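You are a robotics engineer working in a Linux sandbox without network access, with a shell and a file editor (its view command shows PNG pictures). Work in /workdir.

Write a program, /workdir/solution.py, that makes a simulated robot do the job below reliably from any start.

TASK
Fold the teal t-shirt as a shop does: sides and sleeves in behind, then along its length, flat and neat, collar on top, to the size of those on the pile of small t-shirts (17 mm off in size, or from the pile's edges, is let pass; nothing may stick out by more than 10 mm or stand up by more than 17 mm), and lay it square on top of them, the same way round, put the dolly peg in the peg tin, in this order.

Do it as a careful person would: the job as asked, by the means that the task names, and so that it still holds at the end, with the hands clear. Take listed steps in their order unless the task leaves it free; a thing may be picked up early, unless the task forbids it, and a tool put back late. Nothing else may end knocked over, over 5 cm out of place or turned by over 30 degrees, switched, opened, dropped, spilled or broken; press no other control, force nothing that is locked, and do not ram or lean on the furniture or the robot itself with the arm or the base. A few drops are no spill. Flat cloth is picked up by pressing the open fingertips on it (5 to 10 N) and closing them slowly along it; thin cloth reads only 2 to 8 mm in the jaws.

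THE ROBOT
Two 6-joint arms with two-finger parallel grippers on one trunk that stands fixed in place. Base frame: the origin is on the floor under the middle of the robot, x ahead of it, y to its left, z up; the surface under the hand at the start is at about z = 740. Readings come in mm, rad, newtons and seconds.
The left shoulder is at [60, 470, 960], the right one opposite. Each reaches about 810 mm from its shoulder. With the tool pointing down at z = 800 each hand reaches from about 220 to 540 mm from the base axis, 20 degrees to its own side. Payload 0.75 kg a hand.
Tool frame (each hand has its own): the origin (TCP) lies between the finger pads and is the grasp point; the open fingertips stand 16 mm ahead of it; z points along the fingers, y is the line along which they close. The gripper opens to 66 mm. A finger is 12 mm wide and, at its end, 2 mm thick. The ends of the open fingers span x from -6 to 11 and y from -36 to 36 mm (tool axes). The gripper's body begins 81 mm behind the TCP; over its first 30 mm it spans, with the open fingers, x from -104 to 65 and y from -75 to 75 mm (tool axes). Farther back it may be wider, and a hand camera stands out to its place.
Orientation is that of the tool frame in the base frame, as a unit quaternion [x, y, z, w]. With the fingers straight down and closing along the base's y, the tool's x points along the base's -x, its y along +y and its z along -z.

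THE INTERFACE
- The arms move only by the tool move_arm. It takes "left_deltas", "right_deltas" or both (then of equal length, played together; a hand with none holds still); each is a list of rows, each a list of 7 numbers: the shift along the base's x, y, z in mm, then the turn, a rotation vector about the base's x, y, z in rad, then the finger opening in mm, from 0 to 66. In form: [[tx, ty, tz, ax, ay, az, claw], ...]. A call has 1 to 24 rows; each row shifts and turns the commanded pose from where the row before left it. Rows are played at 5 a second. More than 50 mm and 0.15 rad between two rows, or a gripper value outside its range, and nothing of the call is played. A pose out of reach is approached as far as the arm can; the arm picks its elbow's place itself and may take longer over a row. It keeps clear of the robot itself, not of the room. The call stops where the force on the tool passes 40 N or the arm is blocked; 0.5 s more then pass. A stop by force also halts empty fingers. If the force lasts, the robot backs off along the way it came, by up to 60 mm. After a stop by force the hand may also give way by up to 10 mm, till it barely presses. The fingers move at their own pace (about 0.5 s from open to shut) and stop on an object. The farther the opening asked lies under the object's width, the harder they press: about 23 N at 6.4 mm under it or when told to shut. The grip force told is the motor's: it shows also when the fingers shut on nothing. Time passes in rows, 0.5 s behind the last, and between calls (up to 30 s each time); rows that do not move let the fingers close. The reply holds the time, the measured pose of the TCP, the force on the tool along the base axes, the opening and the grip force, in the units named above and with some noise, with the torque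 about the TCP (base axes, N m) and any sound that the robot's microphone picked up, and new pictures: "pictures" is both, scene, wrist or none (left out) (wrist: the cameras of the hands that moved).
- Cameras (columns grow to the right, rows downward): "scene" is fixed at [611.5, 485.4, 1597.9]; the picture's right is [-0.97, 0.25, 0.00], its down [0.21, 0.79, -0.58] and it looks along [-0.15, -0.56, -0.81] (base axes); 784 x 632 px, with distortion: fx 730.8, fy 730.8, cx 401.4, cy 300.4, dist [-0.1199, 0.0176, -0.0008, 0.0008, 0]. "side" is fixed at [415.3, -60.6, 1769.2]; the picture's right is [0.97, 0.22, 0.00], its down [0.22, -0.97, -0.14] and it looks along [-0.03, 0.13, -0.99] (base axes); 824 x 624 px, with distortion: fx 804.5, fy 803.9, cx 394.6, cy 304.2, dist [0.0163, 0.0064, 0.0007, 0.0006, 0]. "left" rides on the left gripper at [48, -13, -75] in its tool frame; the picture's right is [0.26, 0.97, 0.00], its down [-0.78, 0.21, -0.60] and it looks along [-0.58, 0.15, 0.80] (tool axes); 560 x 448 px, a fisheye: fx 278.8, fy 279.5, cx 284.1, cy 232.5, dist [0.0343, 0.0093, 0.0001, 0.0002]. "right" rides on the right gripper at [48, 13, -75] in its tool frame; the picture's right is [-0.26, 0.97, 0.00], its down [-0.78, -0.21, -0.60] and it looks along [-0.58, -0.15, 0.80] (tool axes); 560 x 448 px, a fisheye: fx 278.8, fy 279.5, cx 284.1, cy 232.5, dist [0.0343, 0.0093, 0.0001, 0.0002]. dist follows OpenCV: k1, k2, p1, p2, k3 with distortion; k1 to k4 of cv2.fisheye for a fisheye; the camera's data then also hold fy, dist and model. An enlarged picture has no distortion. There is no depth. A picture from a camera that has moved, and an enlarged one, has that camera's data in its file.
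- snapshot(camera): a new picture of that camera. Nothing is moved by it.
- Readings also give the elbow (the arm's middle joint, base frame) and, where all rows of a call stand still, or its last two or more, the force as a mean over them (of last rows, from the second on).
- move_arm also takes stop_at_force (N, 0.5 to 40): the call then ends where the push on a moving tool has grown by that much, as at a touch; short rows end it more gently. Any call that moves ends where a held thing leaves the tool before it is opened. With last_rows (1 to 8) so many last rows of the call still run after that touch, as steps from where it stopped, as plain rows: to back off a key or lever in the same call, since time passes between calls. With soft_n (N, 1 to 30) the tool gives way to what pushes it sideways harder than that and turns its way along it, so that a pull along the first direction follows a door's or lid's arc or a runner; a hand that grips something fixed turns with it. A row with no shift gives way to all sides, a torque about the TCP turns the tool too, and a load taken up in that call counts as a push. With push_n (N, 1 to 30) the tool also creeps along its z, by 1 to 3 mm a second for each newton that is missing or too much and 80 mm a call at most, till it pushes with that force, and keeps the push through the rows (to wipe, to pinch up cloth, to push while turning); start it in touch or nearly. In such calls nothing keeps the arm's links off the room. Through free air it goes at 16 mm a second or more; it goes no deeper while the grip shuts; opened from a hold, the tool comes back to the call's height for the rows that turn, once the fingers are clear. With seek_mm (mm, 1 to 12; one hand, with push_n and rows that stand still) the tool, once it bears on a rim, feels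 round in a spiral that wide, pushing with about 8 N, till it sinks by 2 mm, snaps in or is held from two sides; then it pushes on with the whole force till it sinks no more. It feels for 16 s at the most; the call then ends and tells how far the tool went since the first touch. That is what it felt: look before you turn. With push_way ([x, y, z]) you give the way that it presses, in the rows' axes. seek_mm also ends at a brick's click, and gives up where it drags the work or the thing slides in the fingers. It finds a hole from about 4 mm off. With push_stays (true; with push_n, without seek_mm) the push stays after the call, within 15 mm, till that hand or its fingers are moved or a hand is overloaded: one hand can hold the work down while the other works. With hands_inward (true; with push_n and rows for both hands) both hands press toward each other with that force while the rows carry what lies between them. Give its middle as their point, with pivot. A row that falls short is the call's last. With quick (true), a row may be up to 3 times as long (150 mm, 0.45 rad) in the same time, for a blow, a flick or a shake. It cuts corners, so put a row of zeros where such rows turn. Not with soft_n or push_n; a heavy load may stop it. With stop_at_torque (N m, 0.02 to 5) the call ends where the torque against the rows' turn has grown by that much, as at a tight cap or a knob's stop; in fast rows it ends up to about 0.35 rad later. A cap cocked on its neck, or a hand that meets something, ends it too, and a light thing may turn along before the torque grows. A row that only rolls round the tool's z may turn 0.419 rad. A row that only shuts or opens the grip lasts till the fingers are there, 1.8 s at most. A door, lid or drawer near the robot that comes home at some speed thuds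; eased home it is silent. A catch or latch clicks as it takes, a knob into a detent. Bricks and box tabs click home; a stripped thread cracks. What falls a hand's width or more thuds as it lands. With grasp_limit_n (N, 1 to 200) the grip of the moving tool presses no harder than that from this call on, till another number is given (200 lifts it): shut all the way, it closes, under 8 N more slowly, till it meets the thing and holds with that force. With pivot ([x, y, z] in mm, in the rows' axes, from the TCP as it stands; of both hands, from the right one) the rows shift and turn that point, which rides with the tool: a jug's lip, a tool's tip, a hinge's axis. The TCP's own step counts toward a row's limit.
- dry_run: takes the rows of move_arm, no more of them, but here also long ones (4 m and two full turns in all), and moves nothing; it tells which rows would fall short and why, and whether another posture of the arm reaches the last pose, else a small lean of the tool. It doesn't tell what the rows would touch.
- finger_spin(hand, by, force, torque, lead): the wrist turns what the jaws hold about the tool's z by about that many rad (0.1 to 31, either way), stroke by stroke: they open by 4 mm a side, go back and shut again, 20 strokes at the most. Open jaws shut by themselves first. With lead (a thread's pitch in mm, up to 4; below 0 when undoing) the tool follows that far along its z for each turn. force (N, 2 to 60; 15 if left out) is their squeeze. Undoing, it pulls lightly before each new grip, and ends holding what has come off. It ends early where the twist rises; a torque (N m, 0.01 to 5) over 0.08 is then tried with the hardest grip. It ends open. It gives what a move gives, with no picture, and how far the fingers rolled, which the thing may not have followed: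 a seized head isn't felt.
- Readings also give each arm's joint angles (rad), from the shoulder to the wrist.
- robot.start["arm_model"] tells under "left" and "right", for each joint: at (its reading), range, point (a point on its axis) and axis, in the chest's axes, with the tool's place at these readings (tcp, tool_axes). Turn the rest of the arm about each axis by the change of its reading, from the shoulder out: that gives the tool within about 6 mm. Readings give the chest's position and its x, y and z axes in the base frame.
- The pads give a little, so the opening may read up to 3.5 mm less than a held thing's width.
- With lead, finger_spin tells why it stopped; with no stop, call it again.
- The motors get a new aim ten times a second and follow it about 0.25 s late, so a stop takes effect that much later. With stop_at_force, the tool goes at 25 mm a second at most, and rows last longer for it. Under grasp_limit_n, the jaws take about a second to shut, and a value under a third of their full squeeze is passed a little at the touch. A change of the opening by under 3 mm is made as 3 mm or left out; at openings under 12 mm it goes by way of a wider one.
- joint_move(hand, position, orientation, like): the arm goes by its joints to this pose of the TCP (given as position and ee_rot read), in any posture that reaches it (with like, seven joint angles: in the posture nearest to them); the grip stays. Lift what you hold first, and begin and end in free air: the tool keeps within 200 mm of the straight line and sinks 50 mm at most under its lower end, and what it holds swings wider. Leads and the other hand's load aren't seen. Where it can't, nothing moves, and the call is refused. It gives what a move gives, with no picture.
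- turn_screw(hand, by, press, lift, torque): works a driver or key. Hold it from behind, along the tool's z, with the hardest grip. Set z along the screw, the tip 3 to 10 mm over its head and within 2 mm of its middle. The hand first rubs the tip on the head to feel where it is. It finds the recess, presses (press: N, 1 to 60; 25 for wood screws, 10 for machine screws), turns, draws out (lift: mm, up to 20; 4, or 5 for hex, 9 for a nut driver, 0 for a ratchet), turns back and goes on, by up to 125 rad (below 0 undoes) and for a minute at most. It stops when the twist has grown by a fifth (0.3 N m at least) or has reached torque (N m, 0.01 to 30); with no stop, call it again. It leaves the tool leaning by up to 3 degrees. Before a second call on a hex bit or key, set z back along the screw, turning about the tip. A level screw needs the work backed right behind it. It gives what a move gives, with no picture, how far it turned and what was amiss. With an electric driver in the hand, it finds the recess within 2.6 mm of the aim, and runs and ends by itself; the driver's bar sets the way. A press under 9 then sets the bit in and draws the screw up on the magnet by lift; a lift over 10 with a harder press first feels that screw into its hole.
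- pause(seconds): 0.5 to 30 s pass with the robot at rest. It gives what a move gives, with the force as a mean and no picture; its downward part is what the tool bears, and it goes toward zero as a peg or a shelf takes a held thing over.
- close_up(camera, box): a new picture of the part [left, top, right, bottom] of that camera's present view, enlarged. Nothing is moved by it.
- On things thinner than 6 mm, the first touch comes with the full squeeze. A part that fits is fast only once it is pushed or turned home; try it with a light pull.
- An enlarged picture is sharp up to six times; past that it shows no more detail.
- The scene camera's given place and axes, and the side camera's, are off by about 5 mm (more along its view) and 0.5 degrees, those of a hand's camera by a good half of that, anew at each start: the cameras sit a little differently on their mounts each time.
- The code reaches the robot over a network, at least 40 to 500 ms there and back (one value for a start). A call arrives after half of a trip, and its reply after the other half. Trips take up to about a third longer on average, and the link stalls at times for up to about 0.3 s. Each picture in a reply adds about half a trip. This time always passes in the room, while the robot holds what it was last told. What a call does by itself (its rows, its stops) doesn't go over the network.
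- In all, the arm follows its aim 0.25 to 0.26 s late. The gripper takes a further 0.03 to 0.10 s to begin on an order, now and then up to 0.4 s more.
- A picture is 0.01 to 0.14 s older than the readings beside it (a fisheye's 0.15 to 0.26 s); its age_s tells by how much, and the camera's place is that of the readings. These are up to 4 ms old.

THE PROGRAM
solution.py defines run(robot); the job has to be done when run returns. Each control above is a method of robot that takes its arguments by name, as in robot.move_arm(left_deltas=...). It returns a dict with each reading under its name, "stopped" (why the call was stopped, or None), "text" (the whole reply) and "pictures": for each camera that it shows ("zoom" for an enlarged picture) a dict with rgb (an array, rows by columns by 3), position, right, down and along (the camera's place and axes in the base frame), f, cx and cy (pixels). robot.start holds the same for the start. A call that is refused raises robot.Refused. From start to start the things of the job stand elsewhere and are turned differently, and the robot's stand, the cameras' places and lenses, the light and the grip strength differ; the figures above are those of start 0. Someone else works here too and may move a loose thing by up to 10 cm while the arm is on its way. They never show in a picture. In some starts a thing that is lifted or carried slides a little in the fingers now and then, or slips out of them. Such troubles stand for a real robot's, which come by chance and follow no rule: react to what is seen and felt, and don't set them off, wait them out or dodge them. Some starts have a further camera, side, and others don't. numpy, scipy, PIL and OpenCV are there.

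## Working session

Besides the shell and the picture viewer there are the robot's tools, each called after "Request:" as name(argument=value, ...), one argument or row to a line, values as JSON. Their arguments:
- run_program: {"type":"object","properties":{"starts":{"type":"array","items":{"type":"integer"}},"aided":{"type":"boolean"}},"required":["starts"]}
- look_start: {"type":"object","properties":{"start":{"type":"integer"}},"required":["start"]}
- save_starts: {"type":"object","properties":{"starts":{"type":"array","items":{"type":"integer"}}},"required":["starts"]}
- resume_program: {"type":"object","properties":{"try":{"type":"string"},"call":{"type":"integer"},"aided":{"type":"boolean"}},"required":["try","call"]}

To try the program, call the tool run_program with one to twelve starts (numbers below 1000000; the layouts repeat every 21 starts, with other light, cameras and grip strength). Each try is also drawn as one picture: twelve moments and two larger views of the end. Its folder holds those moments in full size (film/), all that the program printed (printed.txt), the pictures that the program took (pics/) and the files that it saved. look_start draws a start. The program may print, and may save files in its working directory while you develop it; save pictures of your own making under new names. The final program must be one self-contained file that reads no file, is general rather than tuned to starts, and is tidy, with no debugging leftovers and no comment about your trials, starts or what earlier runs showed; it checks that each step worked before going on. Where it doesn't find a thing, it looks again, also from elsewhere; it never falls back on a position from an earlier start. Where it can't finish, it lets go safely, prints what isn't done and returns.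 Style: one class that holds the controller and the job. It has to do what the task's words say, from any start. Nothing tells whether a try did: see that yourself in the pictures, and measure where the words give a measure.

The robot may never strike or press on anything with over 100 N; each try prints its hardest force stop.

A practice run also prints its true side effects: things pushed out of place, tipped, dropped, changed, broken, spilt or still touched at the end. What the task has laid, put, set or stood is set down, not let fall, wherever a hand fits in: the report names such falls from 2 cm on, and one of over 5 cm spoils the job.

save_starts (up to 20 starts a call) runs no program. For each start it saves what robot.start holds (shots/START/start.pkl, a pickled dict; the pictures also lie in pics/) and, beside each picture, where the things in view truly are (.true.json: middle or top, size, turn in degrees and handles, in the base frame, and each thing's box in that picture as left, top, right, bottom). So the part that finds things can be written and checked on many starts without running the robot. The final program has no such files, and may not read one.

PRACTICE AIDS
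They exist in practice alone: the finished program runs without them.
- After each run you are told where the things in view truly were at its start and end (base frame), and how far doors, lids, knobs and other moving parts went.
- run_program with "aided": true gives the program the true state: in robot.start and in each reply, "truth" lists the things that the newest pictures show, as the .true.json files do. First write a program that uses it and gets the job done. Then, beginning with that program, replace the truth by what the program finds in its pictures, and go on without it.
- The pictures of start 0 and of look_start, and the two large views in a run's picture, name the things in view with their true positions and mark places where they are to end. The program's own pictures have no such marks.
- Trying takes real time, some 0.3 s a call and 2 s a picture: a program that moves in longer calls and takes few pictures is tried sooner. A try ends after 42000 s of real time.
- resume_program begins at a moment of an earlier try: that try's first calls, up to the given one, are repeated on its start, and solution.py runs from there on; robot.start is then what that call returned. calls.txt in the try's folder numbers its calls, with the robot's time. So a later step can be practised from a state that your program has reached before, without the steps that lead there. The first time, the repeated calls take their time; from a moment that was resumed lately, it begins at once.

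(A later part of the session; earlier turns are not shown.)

```bash
cd /workdir && cat src/b_vision.py src/b_wshirt.py
```

```text
def project(view, points):
    """Pixels of points in a view; far outside the picture where the camera cannot see them."""
    p = (points - view.position) @ view.axes
    r = np.hypot(p[..., 0], p[..., 1]) + 1e-9
    k = view.dist
    if view.fisheye:
        t = np.arctan2(r, p[..., 2])
        flat = p[..., :2] * (t * (1 + t * t * (k[0] + t * t * (k[1] + t * t * (k[2] + t * t * k[3])))) / r)[..., None]
        hidden = t > 2.0
    else:
        flat = p[..., :2] / np.maximum(p[..., 2:], 1e-3)
        x, y = flat[..., 0], flat[..., 1]
        s = np.minimum(x * x + y * y, 2.0)
        flat = flat * (1 + s * (k[0] + s * (k[1] + s * k[4])))[..., None] + np.stack(
            [2 * k[2] * x * y + k[3] * (s + 2 * x * x), k[2] * (s + 2 * y * y) + 2 * k[3] * x * y], -1)
        hidden = s > 1.5
    return np.where(hidden[..., None], -1e4, flat * view.focal + view.centre)


def ground(view, pixels, z):
    """Where the rays through some pixels meet the height z."""
    m = (np.asarray(pixels, float).reshape(-1, 1, 2) - view.centre) / view.focal
    undo = cv2.fisheye.undistortPoints if view.fisheye else cv2.undistortPoints
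    rays = np.c_[undo(m, np.eye(3), view.dist)[:, 0], np.ones(len(m))] @ view.axes.T
    return (view.position + rays * ((z - view.position[2]) / np.minimum(rays[:, 2], -1e-3))[:, None])[:, :2]


def from_above(view, image, z, grid=GRID):
    """An image of a view, drawn on the grid at the height z."""
    uv = project(view, np.dstack([grid, np.full(grid.shape[:2], z)])).astype(np.float32)
    return cv2.remap(image.astype(np.float32), uv[..., 0], uv[..., 1], cv2.INTER_LINEAR)


def cells(points):
    """Grid (column, row) of table points."""
    return ((np.asarray(points)[..., :2] - GRID[0, 0]) / CELL)[..., ::-1]


def sample(image, points):
    at = np.moveaxis(cells(points)[..., ::-1], -1, 0)
    return ndimage.map_coordinates(np.asarray(image, np.float32), at, order=1, mode="nearest")


def draw(polygon):
    mask = np.zeros(GRID.shape[:2], np.uint8)
    return cv2.fillPoly(mask, [np.int32(cells(polygon) * 16)], 1, shift=4) > 0


def depth_in(mask):
    """Distance to the mask's border, positive inside."""
    inside, outside = (cv2.distanceTransform(np.uint8(m), cv2.DIST_L2, 5) for m in (mask, ~mask))
    return CELL * np.where(mask, inside - 0.5, 0.5 - outside)


def largest(mask):
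    count, labels, stats, _ = cv2.connectedComponentsWithStats(np.uint8(mask), connectivity=4)
    return labels == 1 + stats[1:, cv2.CC_STAT_AREA].argmax() if count > 1 else mask


def outline(mask):
    """The border of a mask as table points, counterclockwise, one for each cell's length."""
    line = max(cv2.findContours(np.uint8(mask), cv2.RETR_EXTERNAL, cv2.CHAIN_APPROX_NONE)[0], key=len)[:, 0]
    line = ndimage.gaussian_filter1d(line[:, ::-1] * CELL + GRID[0, 0], 1.0, axis=0, mode="wrap")
    line = line if cv2.contourArea(np.float32(line), True) > 0 else line[::-1]
    run = np.r_[0, np.cumsum(norm(np.diff(line, axis=0)))]
    return np.stack([np.interp(np.arange(0, run[-1], CELL), run, c) for c in line.T], -1)


def border(polygon):
    ends = zip(polygon, np.roll(polygon, -1, axis=0))
    return np.vstack([np.linspace(a, b, int(norm(b - a) / 6), endpoint=False) for a, b in ends])


def settle(depth, points, at):
    """The place near at where the points lie best on a mask's border, given the depth in that mask."""
    return least_squares(lambda at: sample(depth, place(points, at)), at, loss="soft_l1", f_scale=2,
                         x_scale=(1, 1, 0.01), max_nfev=60).x


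def colour_masks(rgb, white):
    """Which pixels show what, by their colour against the table's."""
    light = cv2.GaussianBlur(rgb, (0, 0), 0.7).astype(np.float32) / np.float32(white)
    hue, sat, val = cv2.split(cv2.cvtColor(light, cv2.COLOR_RGB2HSV))
    level = np.percentile(val, 97)
    return Bag(
        teal=(hue > 150) & (hue < 215) & (sat > 0.27) & (val > 0.04 * level),
        tin=((hue < 14) | (hue > 340)) & (sat > 0.42) & (val > 0.1 * level),
        pile=(hue > 14) & (hue < 34) & (sat > 0.45) & (val > 0.25 * level),
        peg=(hue > 22) & (hue < 52) & (sat > 0.2) & (val > 0.3 * level),
        duck=(hue > 38) & (hue < 75) & (sat > 0.35) & (val > 0.25 * level),
        table=(sat < 0.16) & (val > 0.62 * level),
        dark=(sat < 0.45) & (val < 0.3 * level), val=val / level)


def mirrored(half):
    """A whole outline from its left half."""
    half = np.array(half, float)
    return np.vstack([half, half[::-1] * vec(1, -1)])


def rounded_box(length, width, radius, heights):
    ring = [vec(length / 2 - radius, width / 2 - radius) * np.sign(way(a)) + radius * way(a)
            for a in np.arange(0.01, 6.28, np.pi / 8)]
    return np.array([[*p, TABLE + z] for z in heights for p in ring])


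# The solid things: points on their skin (long side along x), and the height of their middle.
PILE_TOP = TABLE + 62
FOLDED = mirrored([(97, 0), (101, 32), (108, 50), (89, 89), (-10, 89), (-98, 83), (-106, 72), (-109, 0)])
NECKLINE = vec(100, 0) - vec(57, 55) * way(np.linspace(-1.1, 1.1, 15))
THINGS = {
    "tin": Bag(skin=np.vstack([rounded_box(149, 99, 19, (6, 49)), rounded_box(140, 90, 15, (1,))]), z=TABLE + 25),
    "peg": Bag(skin=np.vstack([rounded_box(107, 15, 6, (7,)), rounded_box(100, 8, 3, (1, 14))]), z=TABLE + 7),
    "pile": Bag(skin=np.array([[*p, z] for p in FOLDED for z in (PILE_TOP - 11, PILE_TOP - 4)]), z=PILE_TOP - 8)}
SPOKES = np.array([way(a) for a in np.arange(6) * np.pi / 6])


def extent(pixels):
    """Middle and half width of a blob along each spoke."""
    along = pixels @ SPOKES.T
    return np.array([along.max(0) + along.min(0), along.max(0) - along.min(0)]) / 2


def sightings(view, name):
    """The blobs of a view that could be the thing, each with its rough place and whether it is wholly seen."""
    thing, found = THINGS[name], []
    count, labels, stats, _ = cv2.connectedComponentsWithStats(np.uint8(getattr(view.masks, name)))
    for label in 1 + np.flatnonzero(stats[1:, cv2.CC_STAT_AREA] > 40):
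        blob = np.uint8(labels == label)
        ring = cv2.dilate(blob, np.ones((7, 7))) > blob
        hull = cv2.convexHull(cv2.findNonZero(blob))[:, 0].astype(float)
        spots = ground(view, hull, thing.z)
        if spots[:, 0].min() < 120 or abs(spots).max() > 960 or blob.sum() < 0.45 * cv2.contourArea(np.float32(hull)):
            continue
        centre = vec(*cv2.minAreaRect(np.float32(spots))[0])
        seen = extent(hull) + [[0], [0.5]]
        turns = np.arange(0, 2 * np.pi if name == "pile" else np.pi, 0.05)
        misfit = [abs(extent(project(view, place(thing.skin, vec(*centre, a))))[1] - seen[1]).mean() for a in turns]
        whole = view.free[ring].all() and view.masks.dark[ring].mean() < 0.3
        if min(misfit) < 1 + (0.13 if whole or name == "peg" else 0.3) * seen[1].mean():
            found.append(Bag(view=view, seen=seen, whole=whole, at=vec(*centre, turns[np.argmin(misfit)])))
    return found


def sighting_error(sighting, name, at):
    model = extent(project(sighting.view, place(THINGS[name].skin, at)))
    return ((model - sighting.seen) * [[0.6], [0.25]]).ravel()


def agreeing(found, within):
    """The biggest group of sightings that tell the same place."""
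    groups = [[b for b in found if norm(a.at[:2] - b.at[:2]) < within] for a in found]
    return max(groups, key=lambda g: len({id(s.view) for s in g}), default=[])


def sharpness(view):
    """How well a view shows each cell of the table: better from near and from straight above."""
    ray = np.dstack([GRID, np.full(GRID.shape[:2], TABLE)]) - view.position
    return ray[..., 2] ** 2 / (ray * ray).sum(-1) ** 2


def table_room(views, used):
    """Each cell's distance from the table's near edges: long straight steps in brightness around the used cells."""
    inside = GRID[used].mean(0)
    slope, total = 0, 1e-12
    for view in views:
        m = view.masks
        plain = view.free & (cv2.dilate(np.uint8(m.teal | m.tin | m.duck), np.ones((5, 5))) == 0)
        weight = cv2.erode(np.uint8(from_above(view, plain, TABLE) > 0.99), np.ones((9, 9))) * sharpness(view)
        shade = cv2.GaussianBlur(np.log(from_above(view, m.val, TABLE) + 0.15), (0, 0), 1.5)
        slope = slope + np.dstack(np.gradient(shade)) * weight[..., None]
        total = total + weight
    slope = slope / total[..., None]
    steep = (norm(slope) > 0.006) & (GRID[..., 0] > 200)
    points, slope = GRID[steep] - inside, slope[steep]

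    def edge(angle):
        square = -slope @ way(angle) > 0.9 * norm(slope)
        reach = np.int32(np.clip(points[square] @ way(angle) / CELL, 0, 599))
        length = CELL * np.bincount(reach, np.minimum(norm(slope[square]) / 0.015, 1), 600)
        length[:int(((GRID[used] - inside) @ way(angle)).max() / CELL) - 10] = 0
        strong = np.flatnonzero(length > max(260, 0.5 * length.max()))
        return length.max(), (strong[0] + length[strong[0]:strong[0] + 8].argmax()) * CELL if len(strong) else 2000

    skew = max(np.radians(np.arange(-60, 60, 0.7)), key=lambda a: edge(a + np.pi)[0] + edge(a + np.pi / 2)[0])
    rooms = [edge(skew + a)[1] - (GRID - inside) @ way(skew + a) for a in np.arange(1, 4) * np.pi / 2]
    return np.minimum(np.min(rooms, axis=0), GRID[..., 0] - 200)


def cloth_map(views, z=TABLE + 4):
    """The shirt from above: the cells that every view which sees them shows as cloth."""
    cloth, seen = np.ones(GRID.shape[:2], np.float32), np.zeros(GRID.shape[:2], bool)
    duck = np.zeros(GRID.shape[:2], np.float32)
    for view in views:
        m = view.masks
        teal = m.teal & view.free
        whole = ndimage.binary_fill_holes(teal)
        count, labels = cv2.connectedComponents(np.uint8(m.duck & view.free))
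        for label in np.unique(labels[cv2.dilate(np.uint8(teal), np.ones((5, 5))) > 0])[1:]:
            blob = np.uint8(labels == label)
            if teal[cv2.dilate(blob, np.ones((7, 7))) > cv2.dilate(blob, np.ones((3, 3)))].mean() > 0.4:
                whole |= cv2.dilate(blob, np.ones((3, 3))) > 0
        whole = ndimage.binary_fill_holes(whole)
        sees = from_above(view, view.free & (whole | ~m.dark), z) > 0.99
        cloth = np.where(sees, np.minimum(cloth, from_above(view, cv2.GaussianBlur(np.float32(whole), (0, 0), 0.6), z)), cloth)
        duck = np.maximum(duck, from_above(view, m.duck & whole, z))
        seen |= sees
    mask = largest(cv2.morphologyEx(np.uint8(seen & (cloth > 0.5)), cv2.MORPH_OPEN, np.ones((3, 3))) > 0)
    area = mask.sum() * CELL ** 2
    if area < 6000:
        return None
    mask = ndimage.binary_fill_holes(mask)
    rim = cv2.dilate(np.uint8(mask), np.ones((5, 5))) > mask
    return Bag(mask=mask, area=area, centre=GRID[mask].mean(0), outline=outline(mask), depth=depth_in(mask),
               duck=GRID[mask & (duck > 0.5)], hidden=1 - seen[rim].mean(), views=views)


# The shirt in its own frame: the origin in the middle of the hem, x toward the collar.
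HALF_WIDTH, LENGTH, HALF_FOLDED, FOLDED_LENGTH = 156.0, 428.0, 91.0, 224.0
SIDE_OUT = [(0, 0), (0, HALF_WIDTH), (245, HALF_WIDTH), (226, 182), (298, 234), (385, 135), (LENGTH, 48), (LENGTH - 9, 0)]
SIDE_IN = [(0, 0), (0, HALF_FOLDED), (406, HALF_FOLDED), (LENGTH, 48), (LENGTH - 9, 0)]
SHIRT, STRIP = mirrored(SIDE_OUT), mirrored(SIDE_IN)
HALF_DONE = np.vstack([SIDE_IN, SHIRT[len(SIDE_OUT):]])


def corners(cloth, radius=28):
    """The outline's convex corners, each with the way it points and how sharp it is (0 straight, 0.5 square)."""
    disc = np.array([r * way(a) for r in np.linspace(0.3, 1, 4) * radius for a in np.arange(24) * np.pi / 12])
    covered = sample(cloth.mask, cloth.outline[:, None] + disc)
    sharp = 1 - 2 * covered.mean(1)
    peaks = np.flatnonzero((sharp == ndimage.maximum_filter1d(sharp, 21, mode="wrap")) & (sharp > 0.12))
    return [Bag(index=i, point=cloth.outline[i], out=-unit(covered[i] @ disc), sharp=sharp[i]) for i in peaks]


def edges(cloth):
    """The stretches of the outline from corner to corner, counterclockwise, the most like the hem first."""
    found = []
    for first, second in permutations(corners(cloth), 2):
        span = second.point - first.point
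        line = np.roll(cloth.outline, -first.index, axis=0) - first.point
        end = (second.index - first.index) % len(line)
        bulge = abs(line[:end] @ left_of(unit(span))).max()
        steps = np.array([20, 45, 70])
        sides = np.vstack([line[-steps], line[(end + steps) % len(line)] - span])
        slants = wrap(bearing(sides) - bearing(span) - np.pi / 2)
        doubt = ((norm(span) - 303) / 28) ** 2 + (bulge / 24) ** 2 + np.log1p((slants / 0.45) ** 2).sum() / 1.5
        found.append(Bag(ends=(first, second), length=norm(span), bulge=bulge, doubt=doubt,
                         frame=vec(*(first.point + span / 2), bearing(span) + np.pi / 2)))
    return sorted(found, key=lambda edge: edge.doubt)


def lie(cloth, shape, at):
    """How the cloth lies against a shape: the shape's place, their overlap, and the cloth's bounds in that frame."""
    at = settle(cloth.depth, border(shape), at)
    mask, local = draw(place(shape, at)), unplace(cloth.outline, at)
    return Bag(at=at, overlap=(mask & cloth.mask).sum() / (mask | cloth.mask).sum(), low=local.min(0), high=local.max(0))


def sleeve_area(cloth, at):
    """How much cloth lies beside the body, on the side where it is less."""
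    x, y = unplace(GRID[cloth.mask], at).T
    return min(((x > 190) & (y * side > HALF_WIDTH - 6)).sum() for side in (1, -1)) * CELL ** 2


def side_edge(cloth, at, side, start, end):
    """The straight line y(x), in a frame, along one side of the cloth between two values of x."""
    x, y = unplace(cloth.outline, at).T
    along = (x > start) & (x < end) & (y * side > 0)
    return np.poly1d(np.polyfit(x[along], y[along], 1))


def squared(cloth, at, start, end):
    """A folded shirt in the frame midway between a stretch of its sides: its bounds, and its width there."""
    left, right = (side_edge(cloth, at, side, start, end) for side in (1, -1))
    middle = (left + right) / 2
    at = vec(*place(vec(0, middle(0)), at), at[2] + np.arctan(middle[1]))
    local = unplace(cloth.outline, at)
    return Bag(at=at, low=local.min(0), high=local.max(0), width=(left - right)((start + end) / 2))
```

```bash
cd /workdir && cat src/d_things.py
```

```text
    # ---- Looking

    @staticmethod
    def own(hand, pose):
        """A pose of the right hand, mirrored for the left."""
        return vec(*pose) * (vec(1, -1, 1, -1, 1, -1) if hand == "left" else 1)

    def route(self, goals, grip, height=TABLE + 130):
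        """A plan that takes empty hands over the things to these poses, one after the other if they would meet."""
        plan = {}
        for hand, goal in goals.items():
            up, over = self.arms[hand].pose.copy(), goal.copy()
            up[2], over[2] = max(up[2], height), max(over[2], height)
            plan[hand] = [up, (over, grip), goal]
        for first in (None, *HANDS):
            ways = {h: [self.between(h, plan[h][0], plan[h][1][0], np.clip(2 * t - (h != first), 0, 1) if first else t)
                        for t in np.linspace(0.1, 0.9, 9)] for h in plan}
            if len(plan) < 2 or min(clearance(dict(zip(ways, poses))) for poses in zip(*ways.values())) > 5:
                break
        if first:
            plan = {h: [p[0], p[1], None, p[2]] if h == first else [p[0], None, p[1], p[2]] for h, p in plan.items()}
        return plan

    def travel(self, goals, grip=None):
        """Take empty hands to these poses, and the other hand out of their way. Returns whether they got there."""
        goals = dict(goals)
        for hand in HANDS:
            if hand not in goals and (self.arms[hand].pose[1] * SIDE[hand] < 400 or self.arms[hand].pose[2] < 1000):
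                goals[hand] = self.own(hand, REST)
        for _ in range(2):
            if not goals or self.move(self.route(goals, grip)):
                for hand in goals:
                    self.learn(hand)
                return True
            for hand in goals:
                self.retreat(hand)
        return False

    def retreat(self, hand):
        """After a move that was cut short, bring an empty hand back to its rest by its joints."""
        if self.tip(hand)[2] < TABLE + 120:
            self.move({hand: [self.arms[hand].pose + raised(90)]})
        tcp, axes = tool_frame(self.own(hand, REST))
        with suppress(self.robot.Refused):
            self.reply = self.robot.joint_move(hand=hand, position=tcp.tolist(), like=self.robot.start[hand + "_joint angles"],
                                               orientation=Rotation.from_matrix(axes).as_quat().tolist())
            self.take_stock(hand, [self.own(hand, REST)])

    def look_from(self, goals):
        self.travel(goals, 66)
        return [self.view(hand) for hand in goals]

    def look_at(self, hand, point, distance, aside=0.0):
        """A view of a point, with the fingers aimed at it from a distance; None if it is too far off."""
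        heading = outward(hand, point) + aside
        for tilt in np.arange(0.1, 1.0, 0.05):
            pose = vec(*(point + distance * vec(*(-np.sin(tilt) * way(heading)), np.cos(tilt))), heading, tilt, 0)
            if reachable(hand, pose, 0.6):
                return self.look_from({hand: pose})[0]
        return None

    def survey(self):
        """Look the table over, calibrate, and find the table's edges and the things on it."""
        self.travel({}, 66)
        views = [self.view(name) for name in self.robot.start["pictures"] if name not in HANDS]
        for pose in (WIDE, ACROSS, OVER):
            views += self.look_from({hand: self.own(hand, pose) for hand in HANDS})
        self.calibrate(views)
        for hand, names in (("left", ("tin", "peg")), ("right", ("peg", "tin", "pile"))):
            for name in names:
                if name in self.things:
                    point = vec(*self.things[name][:2], THINGS[name].z)
                    views += [self.look_at(hand, point, *how) for how in CLOSE_LOOKS[name]]
        views = [view for view in views if view]
        self.calibrate(views)
        cloth = cloth_map(views[:8])
        if cloth is None:
            raise Unfinished("the teal t-shirt is not in sight")
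        self.cloth = cloth
        self.room = table_room(views, self.keep_out() < 0)
        for name in THINGS:
            if name not in self.things:
                self.locate(name)

    def nearer_hand(self, point):
        return min(HANDS, key=lambda hand: norm(point[:2] - SHOULDER[hand][:2]))

    def sight(self, name, views):
        """Take a thing's place from the views, if they show it. Returns whether they show all of it."""
        found = [s for view in views if view for s in sightings(view, name) if sample(self.room, s.at[None, :2])[0] > -20]
        if not found:
            return False
        best = max(found, key=lambda s: (s.whole, s.seen[1].mean()))
        at = best.at
        if best.whole:
            at = least_squares(lambda at: sighting_error(best, name, at), at, x_scale=(10, 10, 0.1)).x
        before = self.things.get(name, at)[2]
        self.things[name] = vec(*at[:2], before + wrap(at[2] - before, np.pi))
        return best.whole

    def locate(self, name, hand=None):
        """Look at a thing from close by; where it is not where it was, search the table for it."""
        distance, searches = CLOSE_LOOKS[name][-1][0], [OVER, WIDE, ACROSS]
        for attempt in range(12):
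            before = self.things.get(name)
            if before is not None:
                point = vec(*before[:2], THINGS[name].z)
                eye = hand if hand and attempt < 6 else self.nearer_hand(point)
                view = self.look_at(eye, point, distance + 30 * (attempt // 3), (0, 0.6, -0.6)[attempt % 3])
                if self.sight(name, [view]) and norm(self.things[name][:2] - before[:2]) < 35:
                    return self.things[name]
            if self.things.get(name) is before:
                self.sight(name, self.look_from({h: self.own(h, searches[attempt % 3]) for h in HANDS}))
        raise Unfinished(f"the {name} cannot be found")

    # ---- The tin and the peg

    def keep_out(self, without=None):
        """Distance of each cell from the other things on the table."""
        taken = self.cloth.mask.copy() if self.cloth else np.zeros(GRID.shape[:2], bool)
        for name, at in self.things.items():
            if name != without:
                taken |= draw(cv2.convexHull(np.float32(place(THINGS[name].skin, at)[:, :2]))[:, 0])
        return -depth_in(taken)

    def free_places(self, name, room, toward, pull):
        """Places (x, y, turn) where the thing stands on the table, best first: with most room, and near a point."""
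        spots = GRID[::10, ::10].reshape(-1, 2)
        spots = spots[np.min([norm(spots - SHOULDER[hand][:2]) for hand in HANDS], axis=0) < 800]
        room, skin = np.minimum(room, self.keep_out(name) - 35), THINGS[name].skin[:16, :2]
        places, scores = [], []
        for angle in np.arange(12) * np.pi / 12:
            points = spots[:, None] + place(skin, vec(0, 0, angle))
            stands = sample(self.room, points).min(1) > 10
            places.append(np.c_[spots, np.full(len(spots), angle)][stands])
            scores.append((np.minimum(sample(room, points).min(1), 60) - pull * norm(spots - toward))[stands])
        best = np.vstack(places)[np.argsort(-np.concatenate(scores))[:1500]]
        return [at + vec(0, 0, half) for at in best for half in (0, np.pi)]

    def carrying(self, name, start, goals, hands=HANDS):
        """How one hand can take the thing at start and set it down level at the first goal that allows it."""
        grasps = []
        for hand in hands:
            for x, y, z, along, penalty in GRASPS[name]:
                for heading, skew, tilt in product(along + vec(0, np.pi), (0, -0.25, 0.25), np.arange(0, 0.85, 0.1)):
                    grasp = Bag(hand=hand, tip=vec(x, y, TABLE + z), heading=heading, tilt=tilt)
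                    grasp.take = holding(grasp, start, skew)
                    if grasp.take is not None:
                        grasp.cost = penalty + tilt + 3 * abs(skew) + 0.3 * abs(grasp.take[3] - outward(hand, grasp.take))
                        grasps.append(grasp)
        grasps.sort(key=lambda grasp: grasp.cost)
        for goal in goals:
            for grasp in grasps:
                grasp.put, grasp.goal = holding(grasp, goal), goal
                if grasp.put is not None:
                    return grasp
        return None

    def carry(self, name, grasp, rise=0.0):
        """Take the thing and set it down rise above the table. Returns whether it was held all the way."""
        hand, (low, high) = grasp.hand, GRIPPED[name]
        take, put = (pose + raised(self.arms[hand].floor - TABLE - 2) for pose in (grasp.take, grasp.put))
        self.travel({hand: take + raised(45)}, 36)
        if not (self.move({hand: [take, (None, 0)]}, step=15) and low < self.gap(hand) < high):
            self.let_go(hand, take[2])
            return False
        self.homes.setdefault(name, self.things[name])
        held = unplace(place(THINGS[name].skin, self.things[name])[:, :2], take[[0, 1, 3]])
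        swept = np.vstack([place(held, pose[[0, 1, 3]]) for pose in np.linspace(take, put, 25)[1:]])
        lift = raised(14 if sample(self.keep_out(name), swept).min() > 5 else 70 if rise else 110)
        if not (self.move({hand: [take + lift, put + lift]}, step=35) and self.gap(hand) > low):
            self.things[name] = vec(*self.tip(hand)[:2], self.things[name][2] + self.arms[hand].pose[3] - take[3])
            self.let_go(hand, take[2] + rise)
            return False
        self.things[name] = grasp.goal
        self.let_go(hand, put[2] + rise)
        return True

    def let_go(self, hand, z):
        """Lower what the hand may still hold to the height z, open, and rise."""
        pose = self.arms[hand].pose.copy()
        if self.gap(hand) > 0.7:
            pose[2] = z
            self.move({hand: [pose]}, step=12)
        self.move({hand: [(None, min(self.gap(hand) + 13, 40)), pose + raised(65)]}, step=25)

    def bring(self, name, goals, rise=0.0):
        """One try at bringing the thing to one of the goals; if no hand can, to where both hands reach it."""
        at = self.locate(name)
        grasp = self.carrying(name, at, goals)
        if grasp is None:
            relays = self.free_places(name, self.room, vec(370, 0), 0.25)[:300]
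            grasp, rise = self.carrying(name, at, (relay for relay in relays if self.carrying(name, relay, goals[:20]))), 0.0
        if grasp is None:
            raise Unfinished(f"the {name} is out of reach")
        if grasp.hand != self.nearer_hand(at):
            grasp = self.carrying(name, self.locate(name, grasp.hand), [grasp.goal], [grasp.hand])
        return grasp is not None and self.carry(name, grasp, rise)

    def clear_away(self, name):
        """Set the thing aside if it lies where the shirt is to be folded."""
        away = -depth_in(draw(place(WORK_AREA, self.bench)) | self.way_to_pile())
        goals = self.free_places(name, np.minimum(away, 2 * self.room), vec(560, 400), 0.06)
        goals = goals[next((i for i, at in enumerate(goals) if self.carrying(name, at, [at])), 0):][:300]
        enough = min(0, sample(away, place(THINGS[name].skin, goals[-1])).min()) - 12
        for _ in range(7):
            if sample(away, place(THINGS[name].skin, self.things[name])).min() > enough:
                return
            self.bring(name, goals)
            self.locate(name)
        raise Unfinished(f"the {name} could not be set aside")

    def way_to_pile(self):
        """The cells over which the heap and the pile travel to the bench."""
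        ends = np.vstack([self.cloth.outline, place(FOLDED * 1.3, self.things["pile"]), place(STRIP, self.bench)])
        return draw(cv2.convexHull(np.float32(ends))[:, 0])

    def put_tin_back(self):
        """Bring the tin back to where it stood; a little nearer if that is at the end of the arm's reach."""
        if "tin" not in self.homes:
            return
        home = self.homes["tin"]
        toward = SHOULDER[self.nearer_hand(home)][:2] - home[:2]
        home = home + vec(*(unit(toward) * np.clip(norm(toward) - 675, 0, 20)), 0)
        for _ in range(7):
            at = self.locate("tin")
            if norm(at[:2] - home[:2]) < 20 and abs(wrap(at[2] - home[2])) < 0.3:
                return
            self.bring("tin", [home + vec(0, 0, skew) for skew in (0, -0.2, 0.2)])
        raise Unfinished("the tin could not be put back")

    def peg_in_tin(self):
        """Whether the peg is seen on the tin's floor."""
        hand = self.nearer_hand(self.things["tin"])
        floor = draw(place(rounded_box(144, 94, 15, (0,)), self.locate("tin", hand)))
        view = self.view(hand)
        return (from_above(view, view.masks.peg & view.free, TABLE + 10)[floor] > 0.5).sum() * CELL ** 2 > 450

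    def put_peg_in_tin(self):
        for _ in range(7):
            if self.peg_in_tin():
                return
            tin = self.things["tin"]
            self.bring("peg", [vec(*place(vec(0, aside), tin), tin[2] + skew + half) for aside, skew in BERTHS
                               for half in (0, np.pi)], 5)
        raise Unfinished("the peg is not in the tin")
```

```bash
cd /workdir && cat src/e_cloth.py; cat dev.py exp.py
```

```text
    # ---- Handling cloth

    def look_at_shirt(self, height=4.0):
        """Map the shirt's outline at a height over the table, from more places where some of it is hidden."""
        views = []
        for pose in (ACROSS, OVER, WIDE):
            views += self.look_from({hand: self.own(hand, pose) for hand in HANDS})
            if pose is ACROSS:
                views += [self.view(name) for name in self.robot.start["pictures"] if name not in HANDS]
            cloth = cloth_map(views, TABLE + height)
            if cloth and (cloth.hidden < 0.015 or pose is WIDE):
                self.cloth = cloth
                return cloth
        raise Unfinished("the teal t-shirt is not in sight")

    def bite(self, point, out, **how):
        """Where and how to pinch: a point of the outline and the bearing out of the cloth there."""
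        return Bag(**{"point": point, "out": way(out), "closing": out, "depth": 14, "opening": 36, "thickness": 10, **how})

    def edge_bite(self, at, toward, within=(-np.inf, np.inf), **how):
        """A bite at the outline's farthest point toward an angle of a frame, within a stretch of the frame's x."""
        local = unplace(self.cloth.outline, at)
        reach = np.where((local[:, 0] > within[0]) & (local[:, 0] < within[1]), local @ way(toward), -np.inf)
        near = norm(local - local[reach.argmax()]) < 25
        return self.bite(self.cloth.outline[near & (reach > reach.max() - 2)].mean(0), at[2] + toward, **how)

    def pinch_poses(self, bites):
        """The poses for bites, or None if one is out of reach."""
        likes, tips = {}, {}
        for hand, bite in bites.items():
            home = outward(hand, bite.point)
            likes[hand] = home + wrap(bite.closing + np.pi / 2 - home, np.pi), 0.1
            tips[hand] = vec(*(bite.point - bite.depth * bite.out), self.arms[hand].floor)
        poses = poses_at(tips, likes)
        for pose in (poses or {}).values():
            pose[:2] += 3 * way(pose[3])
        return poses

    def edge_shift(self, view, bite):
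        """How far the cloth's edge about a bite lies from the map's in a close view."""
        patch, z = bite.point + GRID[:56, :56] - GRID[28, 28], TABLE + 0.6 * bite.thickness
        seen = from_above(view, view.free & (view.masks.teal | ~view.masks.dark), z, patch) > 0.99
        seen &= norm(patch - bite.point) < 50
        cloth = from_above(view, view.masks.teal, z, patch)[seen]
        shifts = [vec(*shift) for shift in product(np.arange(-16, 17, 2), repeat=2)]
        return min(shifts, key=lambda s: abs(sample(self.cloth.mask, patch[seen] - s) - cloth).sum() + 0.25 * s @ s)

    def pinch(self, bites):
        """Press the open fingertips on the cloth and close them. Returns whether every hand holds cloth.

        Each bite then tells where the cloth lay that is now at the jaws (held), and that in the map (mapped).
        """
        poses = self.pinch_poses(bites)
        if poses is None or not self.travel({h: pose + raised(34 + bites[h].thickness) for h, pose in poses.items()}, 36):
            return False
        shifts = {hand: self.edge_shift(self.view(hand), bites[hand]) for hand in poses}
        for hand, pose in poses.items():
            pose[:2] += shifts[hand]
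        self.move({h: [(pose + raised(12 + bites[h].thickness), bites[h].opening), pose - raised(4)]
                   for h, pose in poses.items()}, step=15)
        for _ in range(4):
            deeper = {}
            for hand in poses:
                reach = norm(self.tip(hand)[:2] - SHOULDER[hand][:2])
                push = self.reply[hand + "_wrist_force"][2] - 2000 / reach
                if push < 4.0 and self.arms[hand].pose[2] > TABLE - 22:
                    deeper[hand] = [self.arms[hand].pose - raised((8.5 - push) * reach ** 2 / 400e3)]
            if not deeper or not self.move(deeper):
                break
        for hand, bite in bites.items():
            bite.held = self.tip(hand)[:2] - 0.28 * bite.opening * bite.out
            bite.mapped = bite.held - shifts[hand]
        self.move({hand: [(None, 0)] for hand in poses})
        for hand, bite in bites.items():
            arm = self.arms[hand]
            arm.pinched = arm.pose[3:5].copy()
            if bite.thickness <= 10:
                arm.floor = np.clip(self.tip(hand)[2], TABLE - 2, min(TABLE + 8, arm.floor + 3))
        return self.holds(poses)

    def holds(self, hands):
        return all(self.arms[hand].grip == 0 and self.gap(hand) > 0.8 for hand in hands)

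    def lead(self, tracks, spin=0.0, step=45.0):
        """Lead held cloth along tracks (x, y, height over the table), turning the hands by spin on the way.

        Points out of reach are drawn in. Returns whether the cloth is still held at the end.
        """
        hands = list(tracks)
        last = np.array([self.arms[hand].pose for hand in hands])
        points = [last[:, :3]]
        for stop in zip(*tracks.values()):
            goal = np.array([point + vec(0, 0, self.arms[hand].floor) for hand, point in zip(hands, stop)])
            points += list(np.linspace(points[-1], goal, int(norm(goal - points[-1]).max() / (2 * step)) + 2)[1:])
        stops = []
        for tips in points[1:]:
            for hand in hands:
                self.arms[hand].pinched[0] += spin / (len(points) - 1)
            likes = {hand: (self.arms[hand].pinched + pose[3:5]) / 2 for hand, pose in zip(hands, last)}
            for _ in range(40):
                poses = poses_at(dict(zip(hands, tips)), likes)
                if poses:
                    break
                tips = tips + [vec(*way(outward(hand, tip)), 0) * (-4 if tip[0] > 285 else 4) for hand, tip in zip(hands, tips)]
            else:
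                return False
            last = np.array([poses[hand] for hand in hands])
            stops.append(last)
        for _ in range(3):
            arrived = self.move(dict(zip(hands, zip(*stops))), step)
            if arrived or not self.holds(hands):
                return arrived and self.holds(hands)
            passed = np.argmin([norm(stop[0, :3] - self.tip(hands[0])) for stop in stops])
            stops = stops[min(passed + 1, len(stops) - 1):]
        return False

    def release(self, strokes, opening=26):
        """Open, and stroke each hand's pinch flat on the way out."""
        plan = {}
        for hand, stroke in strokes.items():
            pose = self.arms[hand].pose
            out = next((option.pose for share in np.linspace(1, 0.2, 5)
                        for option in pose_options(hand, pose[:3] + share * vec(*stroke, 0), *pose[3:5])), pose)
            plan[hand] = [(None, opening), out, out + raised(50)]
        self.move(plan, step=22)

    def pull_taut(self):
        """Draw the hands apart till the cloth holds them back. Returns half the span at which it is just taut."""
        left, right = (self.arms[hand].pose[:3] - vec(0, 0, self.arms[hand].floor) for hand in HANDS)
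        half = norm(left - right) / 2
        slack = min(2 * half - norm(self.tip("left") - self.tip("right")), 4)
        while half < 225:
            half += 12
            if not self.lead({hand: [(left + right) / 2 + SIDE[hand] * half * unit(left - right)] for hand in HANDS}):
                break
            apart = norm(self.tip("left") - self.tip("right"))
            if 2 * half - apart > slack + 10:
                return (apart + slack) / 2
        return half

    def put_down(self):
        """After a slip or a miss, lay down on the bench what the hands still hold, and let go."""
        holding = [hand for hand in HANDS if self.holds([hand])]
        height = max([self.tip(hand)[2] - TABLE for hand in holding], default=0)
        if height > 150:
            for hand in set(HANDS) - set(holding):
                self.move({hand: [self.arms[hand].pose + raised(30), self.own(hand, REST)]})
            half = norm(self.tip("left") - self.tip("right")) / 2 - 10 if len(holding) == 2 else 0
            self.lead({hand: [place(vec(x, SIDE[hand] * half, z), self.bench) for x, z in ((300, HANG), (40, 60), (40, 14))]
                       for hand in holding})
        elif height > 35:
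            self.lead({hand: [vec(*self.tip(hand)[:2], 25)] for hand in holding})
        shut = [hand for hand in HANDS if self.arms[hand].grip == 0]
        if shut:
            self.release({hand: vec(0, 0) for hand in shut})

    # ---- Spreading the shirt

    def lay(self, bites, end, facing, travel):
        """Take the shirt by two points, let it hang, pull it taut, and lay it out toward the origin of the frame end.

        facing is then the bearing from the right hand to the left, and travel how far off the laying begins.
        """
        if not self.pinch(bites):
            return False
        left, right = bites["left"].held, bites["right"].held
        spin, half = wrap(facing - bearing(left - right)), max(norm(left - right) / 2 - 6, 85)
        hanging = place(vec(0.65 * travel, 0), end)

        def abreast(*stops):
            return {hand: [vec(*(place(vec(x, 0), end) + SIDE[hand] * half * way(facing)), z) for x, z in stops] for hand in HANDS}

        lift = {hand: [vec(*((left + right) / 2 * (1 - share) + hanging * share + SIDE[hand] * half * way(facing - spin * (1 - share))),
                           50 + share * (HANG - 50)) for share in np.linspace(0, 1, 6)] for hand in HANDS}
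        if not self.lead(lift, spin):
            return False
        half = self.pull_taut() + 2
        far = next((x for x in np.arange(travel, 0, -8) if poses_at(
            {hand: track[0] + vec(0, 0, TABLE + 4) for hand, track in abreast((x, HANG - 25)).items()},
            {hand: (0, 1.3) for hand in HANDS})), 0)
        if not (self.holds(HANDS) and self.lead(abreast((far - 25, HANG), (far, HANG - 35), (far - 15, 375), (45, 45)))):
            return False
        half -= 4
        if not self.lead(abreast((18, LOW)), step=20):
            return False
        self.last_held = np.array([self.tip(hand)[:2] for hand in HANDS])
        self.release({hand: -25 * way(end[2]) for hand in HANDS})
        return True

    def drag(self, hand, bite, goal):
        """Pull the shirt over the table by one point."""
        if not (self.pinch({hand: bite}) and self.lead({hand: [vec(*bite.held, 22), vec(*goal, 22), vec(*goal, 10)]})):
            return False
        self.release({hand: vec(0, 0)})
        return True

    def corner_bites(self, pair):
        """Bites at two corners for the left and the right hand; across the tips of a heap."""
        bites = {hand: self.bite(corner.point, bearing(corner.out)) for hand, corner in zip(HANDS, pair)}
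        for bite in bites.values():
            if self.cloth.area < HEAP_AREA:
                bite.depth, bite.opening, bite.closing, bite.thickness = 19, 50, bite.closing + np.pi / 2, 20
        return bites

    def lay_by(self, pair, away):
        """Lay the shirt out by two corners, toward the robot or away; or pull one nearer that its hand does not reach."""
        bites = self.corner_bites(pair)
        for hand, other in (HANDS, HANDS[::-1]):
            if not self.pinch_poses({hand: bites[hand]}):
                toward = SHOULDER[hand][:2] - bites[hand].point
                goal = bites[hand].point + unit(toward) * max(norm(toward) - 665, 50)
                return self.drag(other, bites[hand], vec(max(goal[0], self.bench[0] + 50), goal[1]))
        if away:
            return self.lay(bites, vec(*place(vec(410, 0), self.bench), self.bench[2] + np.pi), self.bench[2] + np.pi / 2, 390)
        return self.lay(bites, self.bench, self.bench[2] + np.pi / 2, 440)

    def turn_round(self, pair):
        """Set an edge down at a quarter turn, change hands, and lay the shirt out by it after another quarter turn."""
        facing = 0.0 if pair[0].point[0] > pair[1].point[0] else np.pi
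        if not self.lay(self.corner_bites(pair), vec(self.bench[0] + 165, 0, np.pi / 2 - facing), facing, 210):
            return False
        found = corners(self.look_at_shirt())
        return self.lay_by([min(found, key=lambda corner: norm(corner.point - held)) for held in self.last_held[::-1]], False)

    def spread_once(self):
        """One step toward the shirt lying open: lay a heap out by its tips, else by the free edge that is most like the hem."""
        cloth, heap = self.cloth, self.cloth.area < HEAP_AREA

        def rank(edge):
            if heap:
                return -edge.length - 60 * sum(end.sharp for end in edge.ends)
            return edge.doubt + 30 * sum(norm(self.last_held - end.point).min() < 70 for end in edge.ends)

        for edge in sorted(edges(cloth), key=rank):
            bites = self.corner_bites(edge.ends).values()
            if edge.length < 170 or not all(any(self.pinch_poses({hand: bite}) for hand in HANDS) for bite in bites):
                continue
            face_up, askew = len(cloth.duck) > DUCK_CELLS, abs(wrap(edge.frame[2] - self.bench[2]))
            near = askew < np.pi / 2
            pair = edge.ends if near else edge.ends[::-1]
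            if heap or edge.doubt > 2.3:
                return self.lay_by(pair, heap or near == face_up)
            if abs(askew - np.pi * face_up) < 1.75:
                return self.lay_by(edge.ends[::-1] if face_up else edge.ends, False)
            return self.turn_round(pair) if self.pinch_poses(self.corner_bites(pair)) else self.lay_by(pair, False)
        hand, point = min(product(HANDS, cloth.outline), key=lambda choice: norm(choice[1] - SHOULDER[choice[0]][:2]))
        bite = self.bite(point, bearing(point - cloth.centre), depth=22, opening=54)
        return self.drag(hand, bite, point + place(vec(150, 0), self.bench) - cloth.centre)

    def pull_sleeves(self, at):
        """Pull both sleeves out against each other."""
        bites = {hand: self.edge_bite(at, SIDE[hand] * np.pi / 2, (275, 310)) for hand in HANDS}
        if not self.pinch(bites):
            return False
        held = {hand: unplace(bite.held, at) for hand, bite in bites.items()}
        if not self.lead({hand: [place(vec(x, y, 32), at), place(vec(x + 8, SIDE[hand] * 200, LOW), at)]
                          for hand, (x, y) in held.items()}, step=25):
            return False
        self.last_held = np.array([self.tip(hand)[:2] for hand in HANDS])
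        self.release({hand: 25 * bite.out for hand, bite in bites.items()})
        return True

    def spread(self):
        """Get the shirt to lie flat on the bench, face down, its hem toward the robot. Returns its frame."""
        lays, pulled = 0, False
        for _ in range(14):
            cloth = self.look_at_shirt()
            fit = lie(cloth, SHIRT, self.bench)
            placed = norm(fit.at[:2] - self.bench[:2]) < 60 and abs(fit.at[2] - self.bench[2]) < 0.2
            opened = placed and len(cloth.duck) <= DUCK_CELLS and fit.overlap > 0.8 and fit.high[0] - fit.low[0] > 400
            flat = opened and fit.overlap > 0.905 - 0.012 * lays and sleeve_area(cloth, fit.at) > 4000 - 700 * lays
            if flat and (pulled or not HOW["pull"]):
                return fit.at
            lays += opened
            pulled = flat
            if opened:
                self.last_held = np.zeros((2, 2))
            if not (self.pull_sleeves(fit.at) if flat else self.spread_once()):
                self.put_down()
        raise Unfinished("the t-shirt could not be spread out")
import sys,os,re,time,pickle,traceback; sys.path.insert(0,'/workdir')
from core import *
import core
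np.set_printoptions(precision=1,suppress=True,linewidth=200)
def say(*a):
    with open('out.txt','a') as f: print(*a,file=f)
START=int(re.search(r"start(\d+)",os.getcwd()+'start0').group(1))
class Spy:
    def __init__(s,robot):
        s.r=robot; s.start=robot.start; s.Refused=robot.Refused; s.log=[]; s.n=0; s.truth={}; s.F=None; s.note(robot.start,'start',{},0)
    def note(s,r,name,kw,dt):
        for t in r.get('truth',[]) or []: s.truth[t['name']]={**s.truth.get(t['name'],{}),**t}
        e={k:v for k,v in r.items() if k!='pictures'}; e['call']=(name,kw); e['n']=s.n; e['dt']=dt; e['pics']={}
        if s.F: e['errors']=s.F.errors; e['things']=s.F.things; e['homes']=s.F.homes; e['arms']={h:Bag(**vars(a)) for h,a in s.F.arms.items()}
        for c,p in r.get('pictures',{}).items():
            e['pics'][c]={k:v for k,v in p.items() if k!='rgb'}; e['pics'][c]['file']=f'p{s.n:03d}_{c}.jpg'
            cv2.imwrite(e['pics'][c]['file'],p['rgb'][:,:,::-1],[cv2.IMWRITE_JPEG_QUALITY,97,cv2.IMWRITE_JPEG_SAMPLING_FACTOR,cv2.IMWRITE_JPEG_SAMPLING_FACTOR_444])
        s.log.append(pickle.loads(pickle.dumps(e)))
    def save(s): pickle.dump(s.log,open('log.pkl','wb'))
    def __getattr__(s,name):
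        def call(**kw):
            t=time.time(); r=getattr(s.r,name)(**kw); s.n+=1; s.note(r,name,kw,time.time()-t)
            if name=='move_arm':
                F=s.F; F.reply=r; who=[f.name for f in traceback.extract_stack() if 'core' in f.filename or 'solution' in f.filename][-3:-1]
                o=f"#{s.n} {'/'.join(who)} t={r['time_s']} real={time.time()-t:.0f}"
                for h in HANDS:
                    if h+'_deltas' in kw: o+=f" {h[0]}:{F.tip(h).round()} t{F.arms[h].pose[4]:.1f} e={(F.tip(h)-F.arms[h].pose[:3]).round()} Fz={r[h+'_wrist_force'][2]:.0f} g={r[h+'_finger_gap']}"
                say(o)
                x=[l[:230] for l in r['text'].split('\n') if not l.startswith(('left_','right_','chest','time','left joints','right joints','stops so'))]
                if any(x): say('    !!',x)
            return r
        return call
def launch(robot,cls,job):
    spy=Spy(robot); F=cls(spy); spy.F=F; F.spy=spy
    try: job(F)
    except Exception: say(traceback.format_exc()); print(traceback.format_exc()[-300:])
    finally: spy.save()
def state(F): return {k:v for k,v in vars(F).items() if k not in('robot','spy','reply','cloth')}
def shirt(F,tag):
    t=F.spy.truth.get('teal t-shirt',{})
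    say('== ',tag,f"n={F.spy.n} area={F.cloth.area:.0f} hid={F.cloth.hidden:.2f} duck={len(F.cloth.duck)}",t.get('own_corners'),t.get('neck'),t.get('centre'),t.get('top_z'))
    num=0;den=1e-12
    for v in F.cloth.views:
        w=from_above(v,v.free,TABLE+4)*sharpness(v)**2*(6 if v.name=='side' else 1); num=num+w[...,None]*from_above(v,v.rgb/F.white[v.name]*220,TABLE+4); den=den+w
    c=Bag(**vars(F.cloth)); c.views=None; c.depth=None; c.top=np.uint8(np.clip(num/den[...,None],0,255)); c.tag=tag; c.truth=t; c.n=F.spy.n; c.bench=F.bench
    pickle.dump(c,open(f'm{F.spy.n:03d}.pkl','wb'))
"""helpers for experiments"""
from dev import *
RUN=int((re.search(r"runs/(\d+)",os.getcwd()) or [0,0])[1])
_lie,_squared=core.lie,core.squared
def lie(c,shape,at):
    f=_lie(c,shape,at); say('FIT',f.at[:2],round(np.degrees(f.at[2]),1),f'{f.overlap:.3f}',f.low,f.high,'size',f.high-f.low,*(('sleeve',sleeve_area(c,f.at)) if shape is SHIRT else ()))
    if shape is HALF_DONE or shape is STRIP:
        try: say('   SIDES',*[side_edge(c,f.at,s,30,380)(vec(30,380)) for s in((1,-1) if shape is STRIP else (1,))],'in old frame',*[side_edge(c,at,s,30,380)(vec(30,380)) for s in((1,-1) if shape is STRIP else (1,))])
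        except Exception: pass
    return f
def squared(c,at,a,b):
    f=_squared(c,at,a,b); say('SQ',f.at[:2],round(np.degrees(f.at[2]),1),f.low,f.high,'size',f.high-f.low,f'width {f.width:.1f}'); return f
core.lie,core.squared=lie,squared
class X(ShirtFolder):
    def look_at_shirt(s,*a):
        c=super().look_at_shirt(*a); shirt(s,traceback.extract_stack()[-2].name); return c
    def look_on_pile(s):
        c=super().look_on_pile(); shirt(s,'onpile'); return c
    def look_at_pile(s):
        p=super().look_at_pile(); say('PILE',p[:2],round(np.degrees(wrap(p[2])),1),slabs(s)); return p
    def lay_by(s,pair,away):
        say('LAYBY',[c.point for c in pair],away,[(round(e.doubt,1),round(e.length)) for e in edges(s.cloth)[:3]]); return super().lay_by(pair,away)
def slabs(F): return [(t['centre'][:2],round(wrap(t['yaw']+90,360))) for n in('orange','grey','yellow') for t in [F.spy.truth.get(f'folded {n} t-shirt')] if t]
def relaunch(robot,cls,job,run,n):
    log=pickle.load(open('/workdir/runs/'+run+'/log.pkl','rb')); e=next(x for x in log[::-1] if x['n']<=n)
    spy=Spy(robot); spy.n=n; last=next(x for x in log[::-1] if x['n']<=n and 'left_position' in x)
    first=pickle.load(open(f"/workdir/shots/0/start.pkl",'rb'))
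    cams=[c for c in ('scene','side') if any(c in x['pics'] for x in log)]
    spy.start={**first,**last,'left_joint angles':first['left_joint angles'],'right_joint angles':first['right_joint angles'],'pictures':dict.fromkeys(cams)}
    spy.log=[x for x in log if x['n']<=n]
    F=cls(spy); spy.F=F; F.spy=spy; F.errors=e['errors']; F.arms={h:Bag(**vars(a)) for h,a in e['arms'].items()}
    F.things,F.homes=dict(e.get('things',{})),dict(e.get('homes',{}))
    F.room=pickle.load(open('/workdir/layouts.pkl','rb'))[int(run.split('start')[1])%21].room; F.choose_bench()
    try: job(F)
    except Exception: say(traceback.format_exc()); print(traceback.format_exc()[-300:])
    finally: spy.save()
def zoom(F,tag,point,size=170,cam='scene'):
    if getattr(F,'dry',0): return
    if not hasattr(F,'fixed'): F.fixed={}
    if cam not in F.fixed: F.fixed[cam]=F.view(cam)
    v=F.fixed[cam]; u=project(v,vec(*point)); r=size*v.focal[0]/norm(vec(*point)-v.position)
    box=[max(0,u[0]-r),max(0,u[1]-r),min(v.rgb.shape[1],u[0]+r),min(v.rgb.shape[0],u[1]+r)]
    if box[2]-box[0]<r or box[3]-box[1]<r: return
    p=F.spy.r.close_up(camera=cam,box=[int(b) for b in box])['pictures']['zoom']['rgb']; F.spy.n+=1; cv2.imwrite(f'z{F.spy.n:03d}_{tag}.jpg',p[:,:,::-1])
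def eye(F,tag,hand):
    p=F.spy.r.snapshot(camera=hand)['pictures'][hand]['rgb']; F.spy.n+=1; cv2.imwrite(f'z{F.spy.n:03d}_{tag}.jpg',p[:,:,::-1])
def mid(F,dz=0): return (F.tip('left')+F.tip('right'))/2+vec(0,0,dz)
def inspect(F,tag,point,hand='right',size=150):
    """enlarged views from above and from two sides"""
    if getattr(F,'dry',0): return
    point=vec(*point); o=outward(hand,point)
    for aside,tilt,d in((1.3,1.0,230),(-1.3,1.0,230)):
        for a,t in sorted(product(aside*np.linspace(1,0,6),tilt+np.linspace(-.3,.6,7)),key=lambda c:abs(c[0]-aside)+2*abs(c[1]-tilt)):
            p=vec(*(point+d*vec(*(-np.sin(t)*way(o+a)),np.cos(t))),o+a,t-.25,0)
            if reachable(hand,p,.5): break
        else: continue
        v=F.look_from({hand:p})[0]; u=project(v,point); r=size*v.focal[0]/norm(point-v.position)
        box=np.clip([u[0]-r,u[1]-r,u[0]+r,u[1]+r],0,[560,448,560,448])
        im=F.spy.r.close_up(camera=hand,box=[int(b) for b in box])['pictures']['zoom']['rgb']; F.spy.n+=1; cv2.imwrite(f'z{F.spy.n:03d}_{tag}.jpg',im[::-1,::-1,::-1])
def camera_pose(hand,at,like):
    p=vec(0,0,0,*like); tcp,ax=tool_frame(p); p[:3]=at-(tcp+ax@vec(48,-13*SIDE[hand],-75)); return p
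def above(F,point,hand='right'):
    o=outward(hand,point)
    for back,h,t,r in product((0,40,80,120,160),(380,340,300),(.5,.7,.3),(2.6,)):
        p=camera_pose(hand,point+vec(*(-back*way(o)),h),(o,t,r))
        if reachable(hand,p,.5): return F.look_from({hand:p})[0]
def peek(F,point,like,d,hand='right'):
    ax=tool_frame(vec(0,0,0,*like))[1]@vec(-.58,-.15,.8)
    for el in(.95,1.1,.8,1.25,.65):
        p=camera_pose(hand,point+d*vec(*(-np.cos(el)*unit(ax[:2])),np.sin(el)),like)
        if reachable(hand,p,.4): say('PEEK',F.spy.n); return F.look_from({hand:p})[0]
def report(F,tag,point):
    v=above(F,point)
    if getattr(F,'dry',0) or v is None: return
    u=project(v,point); r=160*v.focal[0]/norm(point-v.position); box=np.clip([u[0]-r,u[1]-r,u[0]+r,u[1]+r],0,[560,448,560,448])
    pic=F.spy.close_up(camera='right',box=[int(b) for b in box])['pictures']['zoom']; z=F.view('right',pic)
    t,o=F.spy.truth['teal t-shirt'],F.spy.truth['folded orange t-shirt']; T=vec(*o['centre'][:2],np.radians(o['yaw']+90)) if point[2]>790 else F.frame
    g=np.stack(np.meshgrid(np.arange(150,-150,-.6),np.arange(150,-150,-.6),indexing='ij'),-1)
    im=np.uint8(from_above(z,z.rgb,point[2],place(g,T)))[:,:,::-1].copy(); cv2.rectangle(im,(250-157,250-191),(250+157,250+191),(0,0,255),1)
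    c=unplace(np.array(t['corners'])[:,:2],T); c=c[np.argsort(bearing(c))]; base=802 if point[2]>790 else 740
    for q in c: cv2.circle(im,np.int32(250-q[::-1]/.6).tolist(),4,(0,0,255),-1)
    cv2.imwrite(f'z{F.spy.n:03d}_{tag}.jpg',im)
    say('REPORT',tag,'com',unplace(t['centre'][:2],T).round(),'neck',unplace(t['neck'][:2],T).round(),c.round().astype(int).tolist(),'z',t['centre'][2]-base,t['top_z']-base,'slab',o['centre'][:2],o['yaw'])
def touch(F,frame,z,path,opening,tilt=.6,hand='right'):
    ps=[next(pose_options(hand,place(vec(x,y,z+h),frame),frame[2],tilt)).pose for x,y,h in path]
    F.travel({hand:ps[0]},opening); F.move({hand:ps[1:]},step=22)
```

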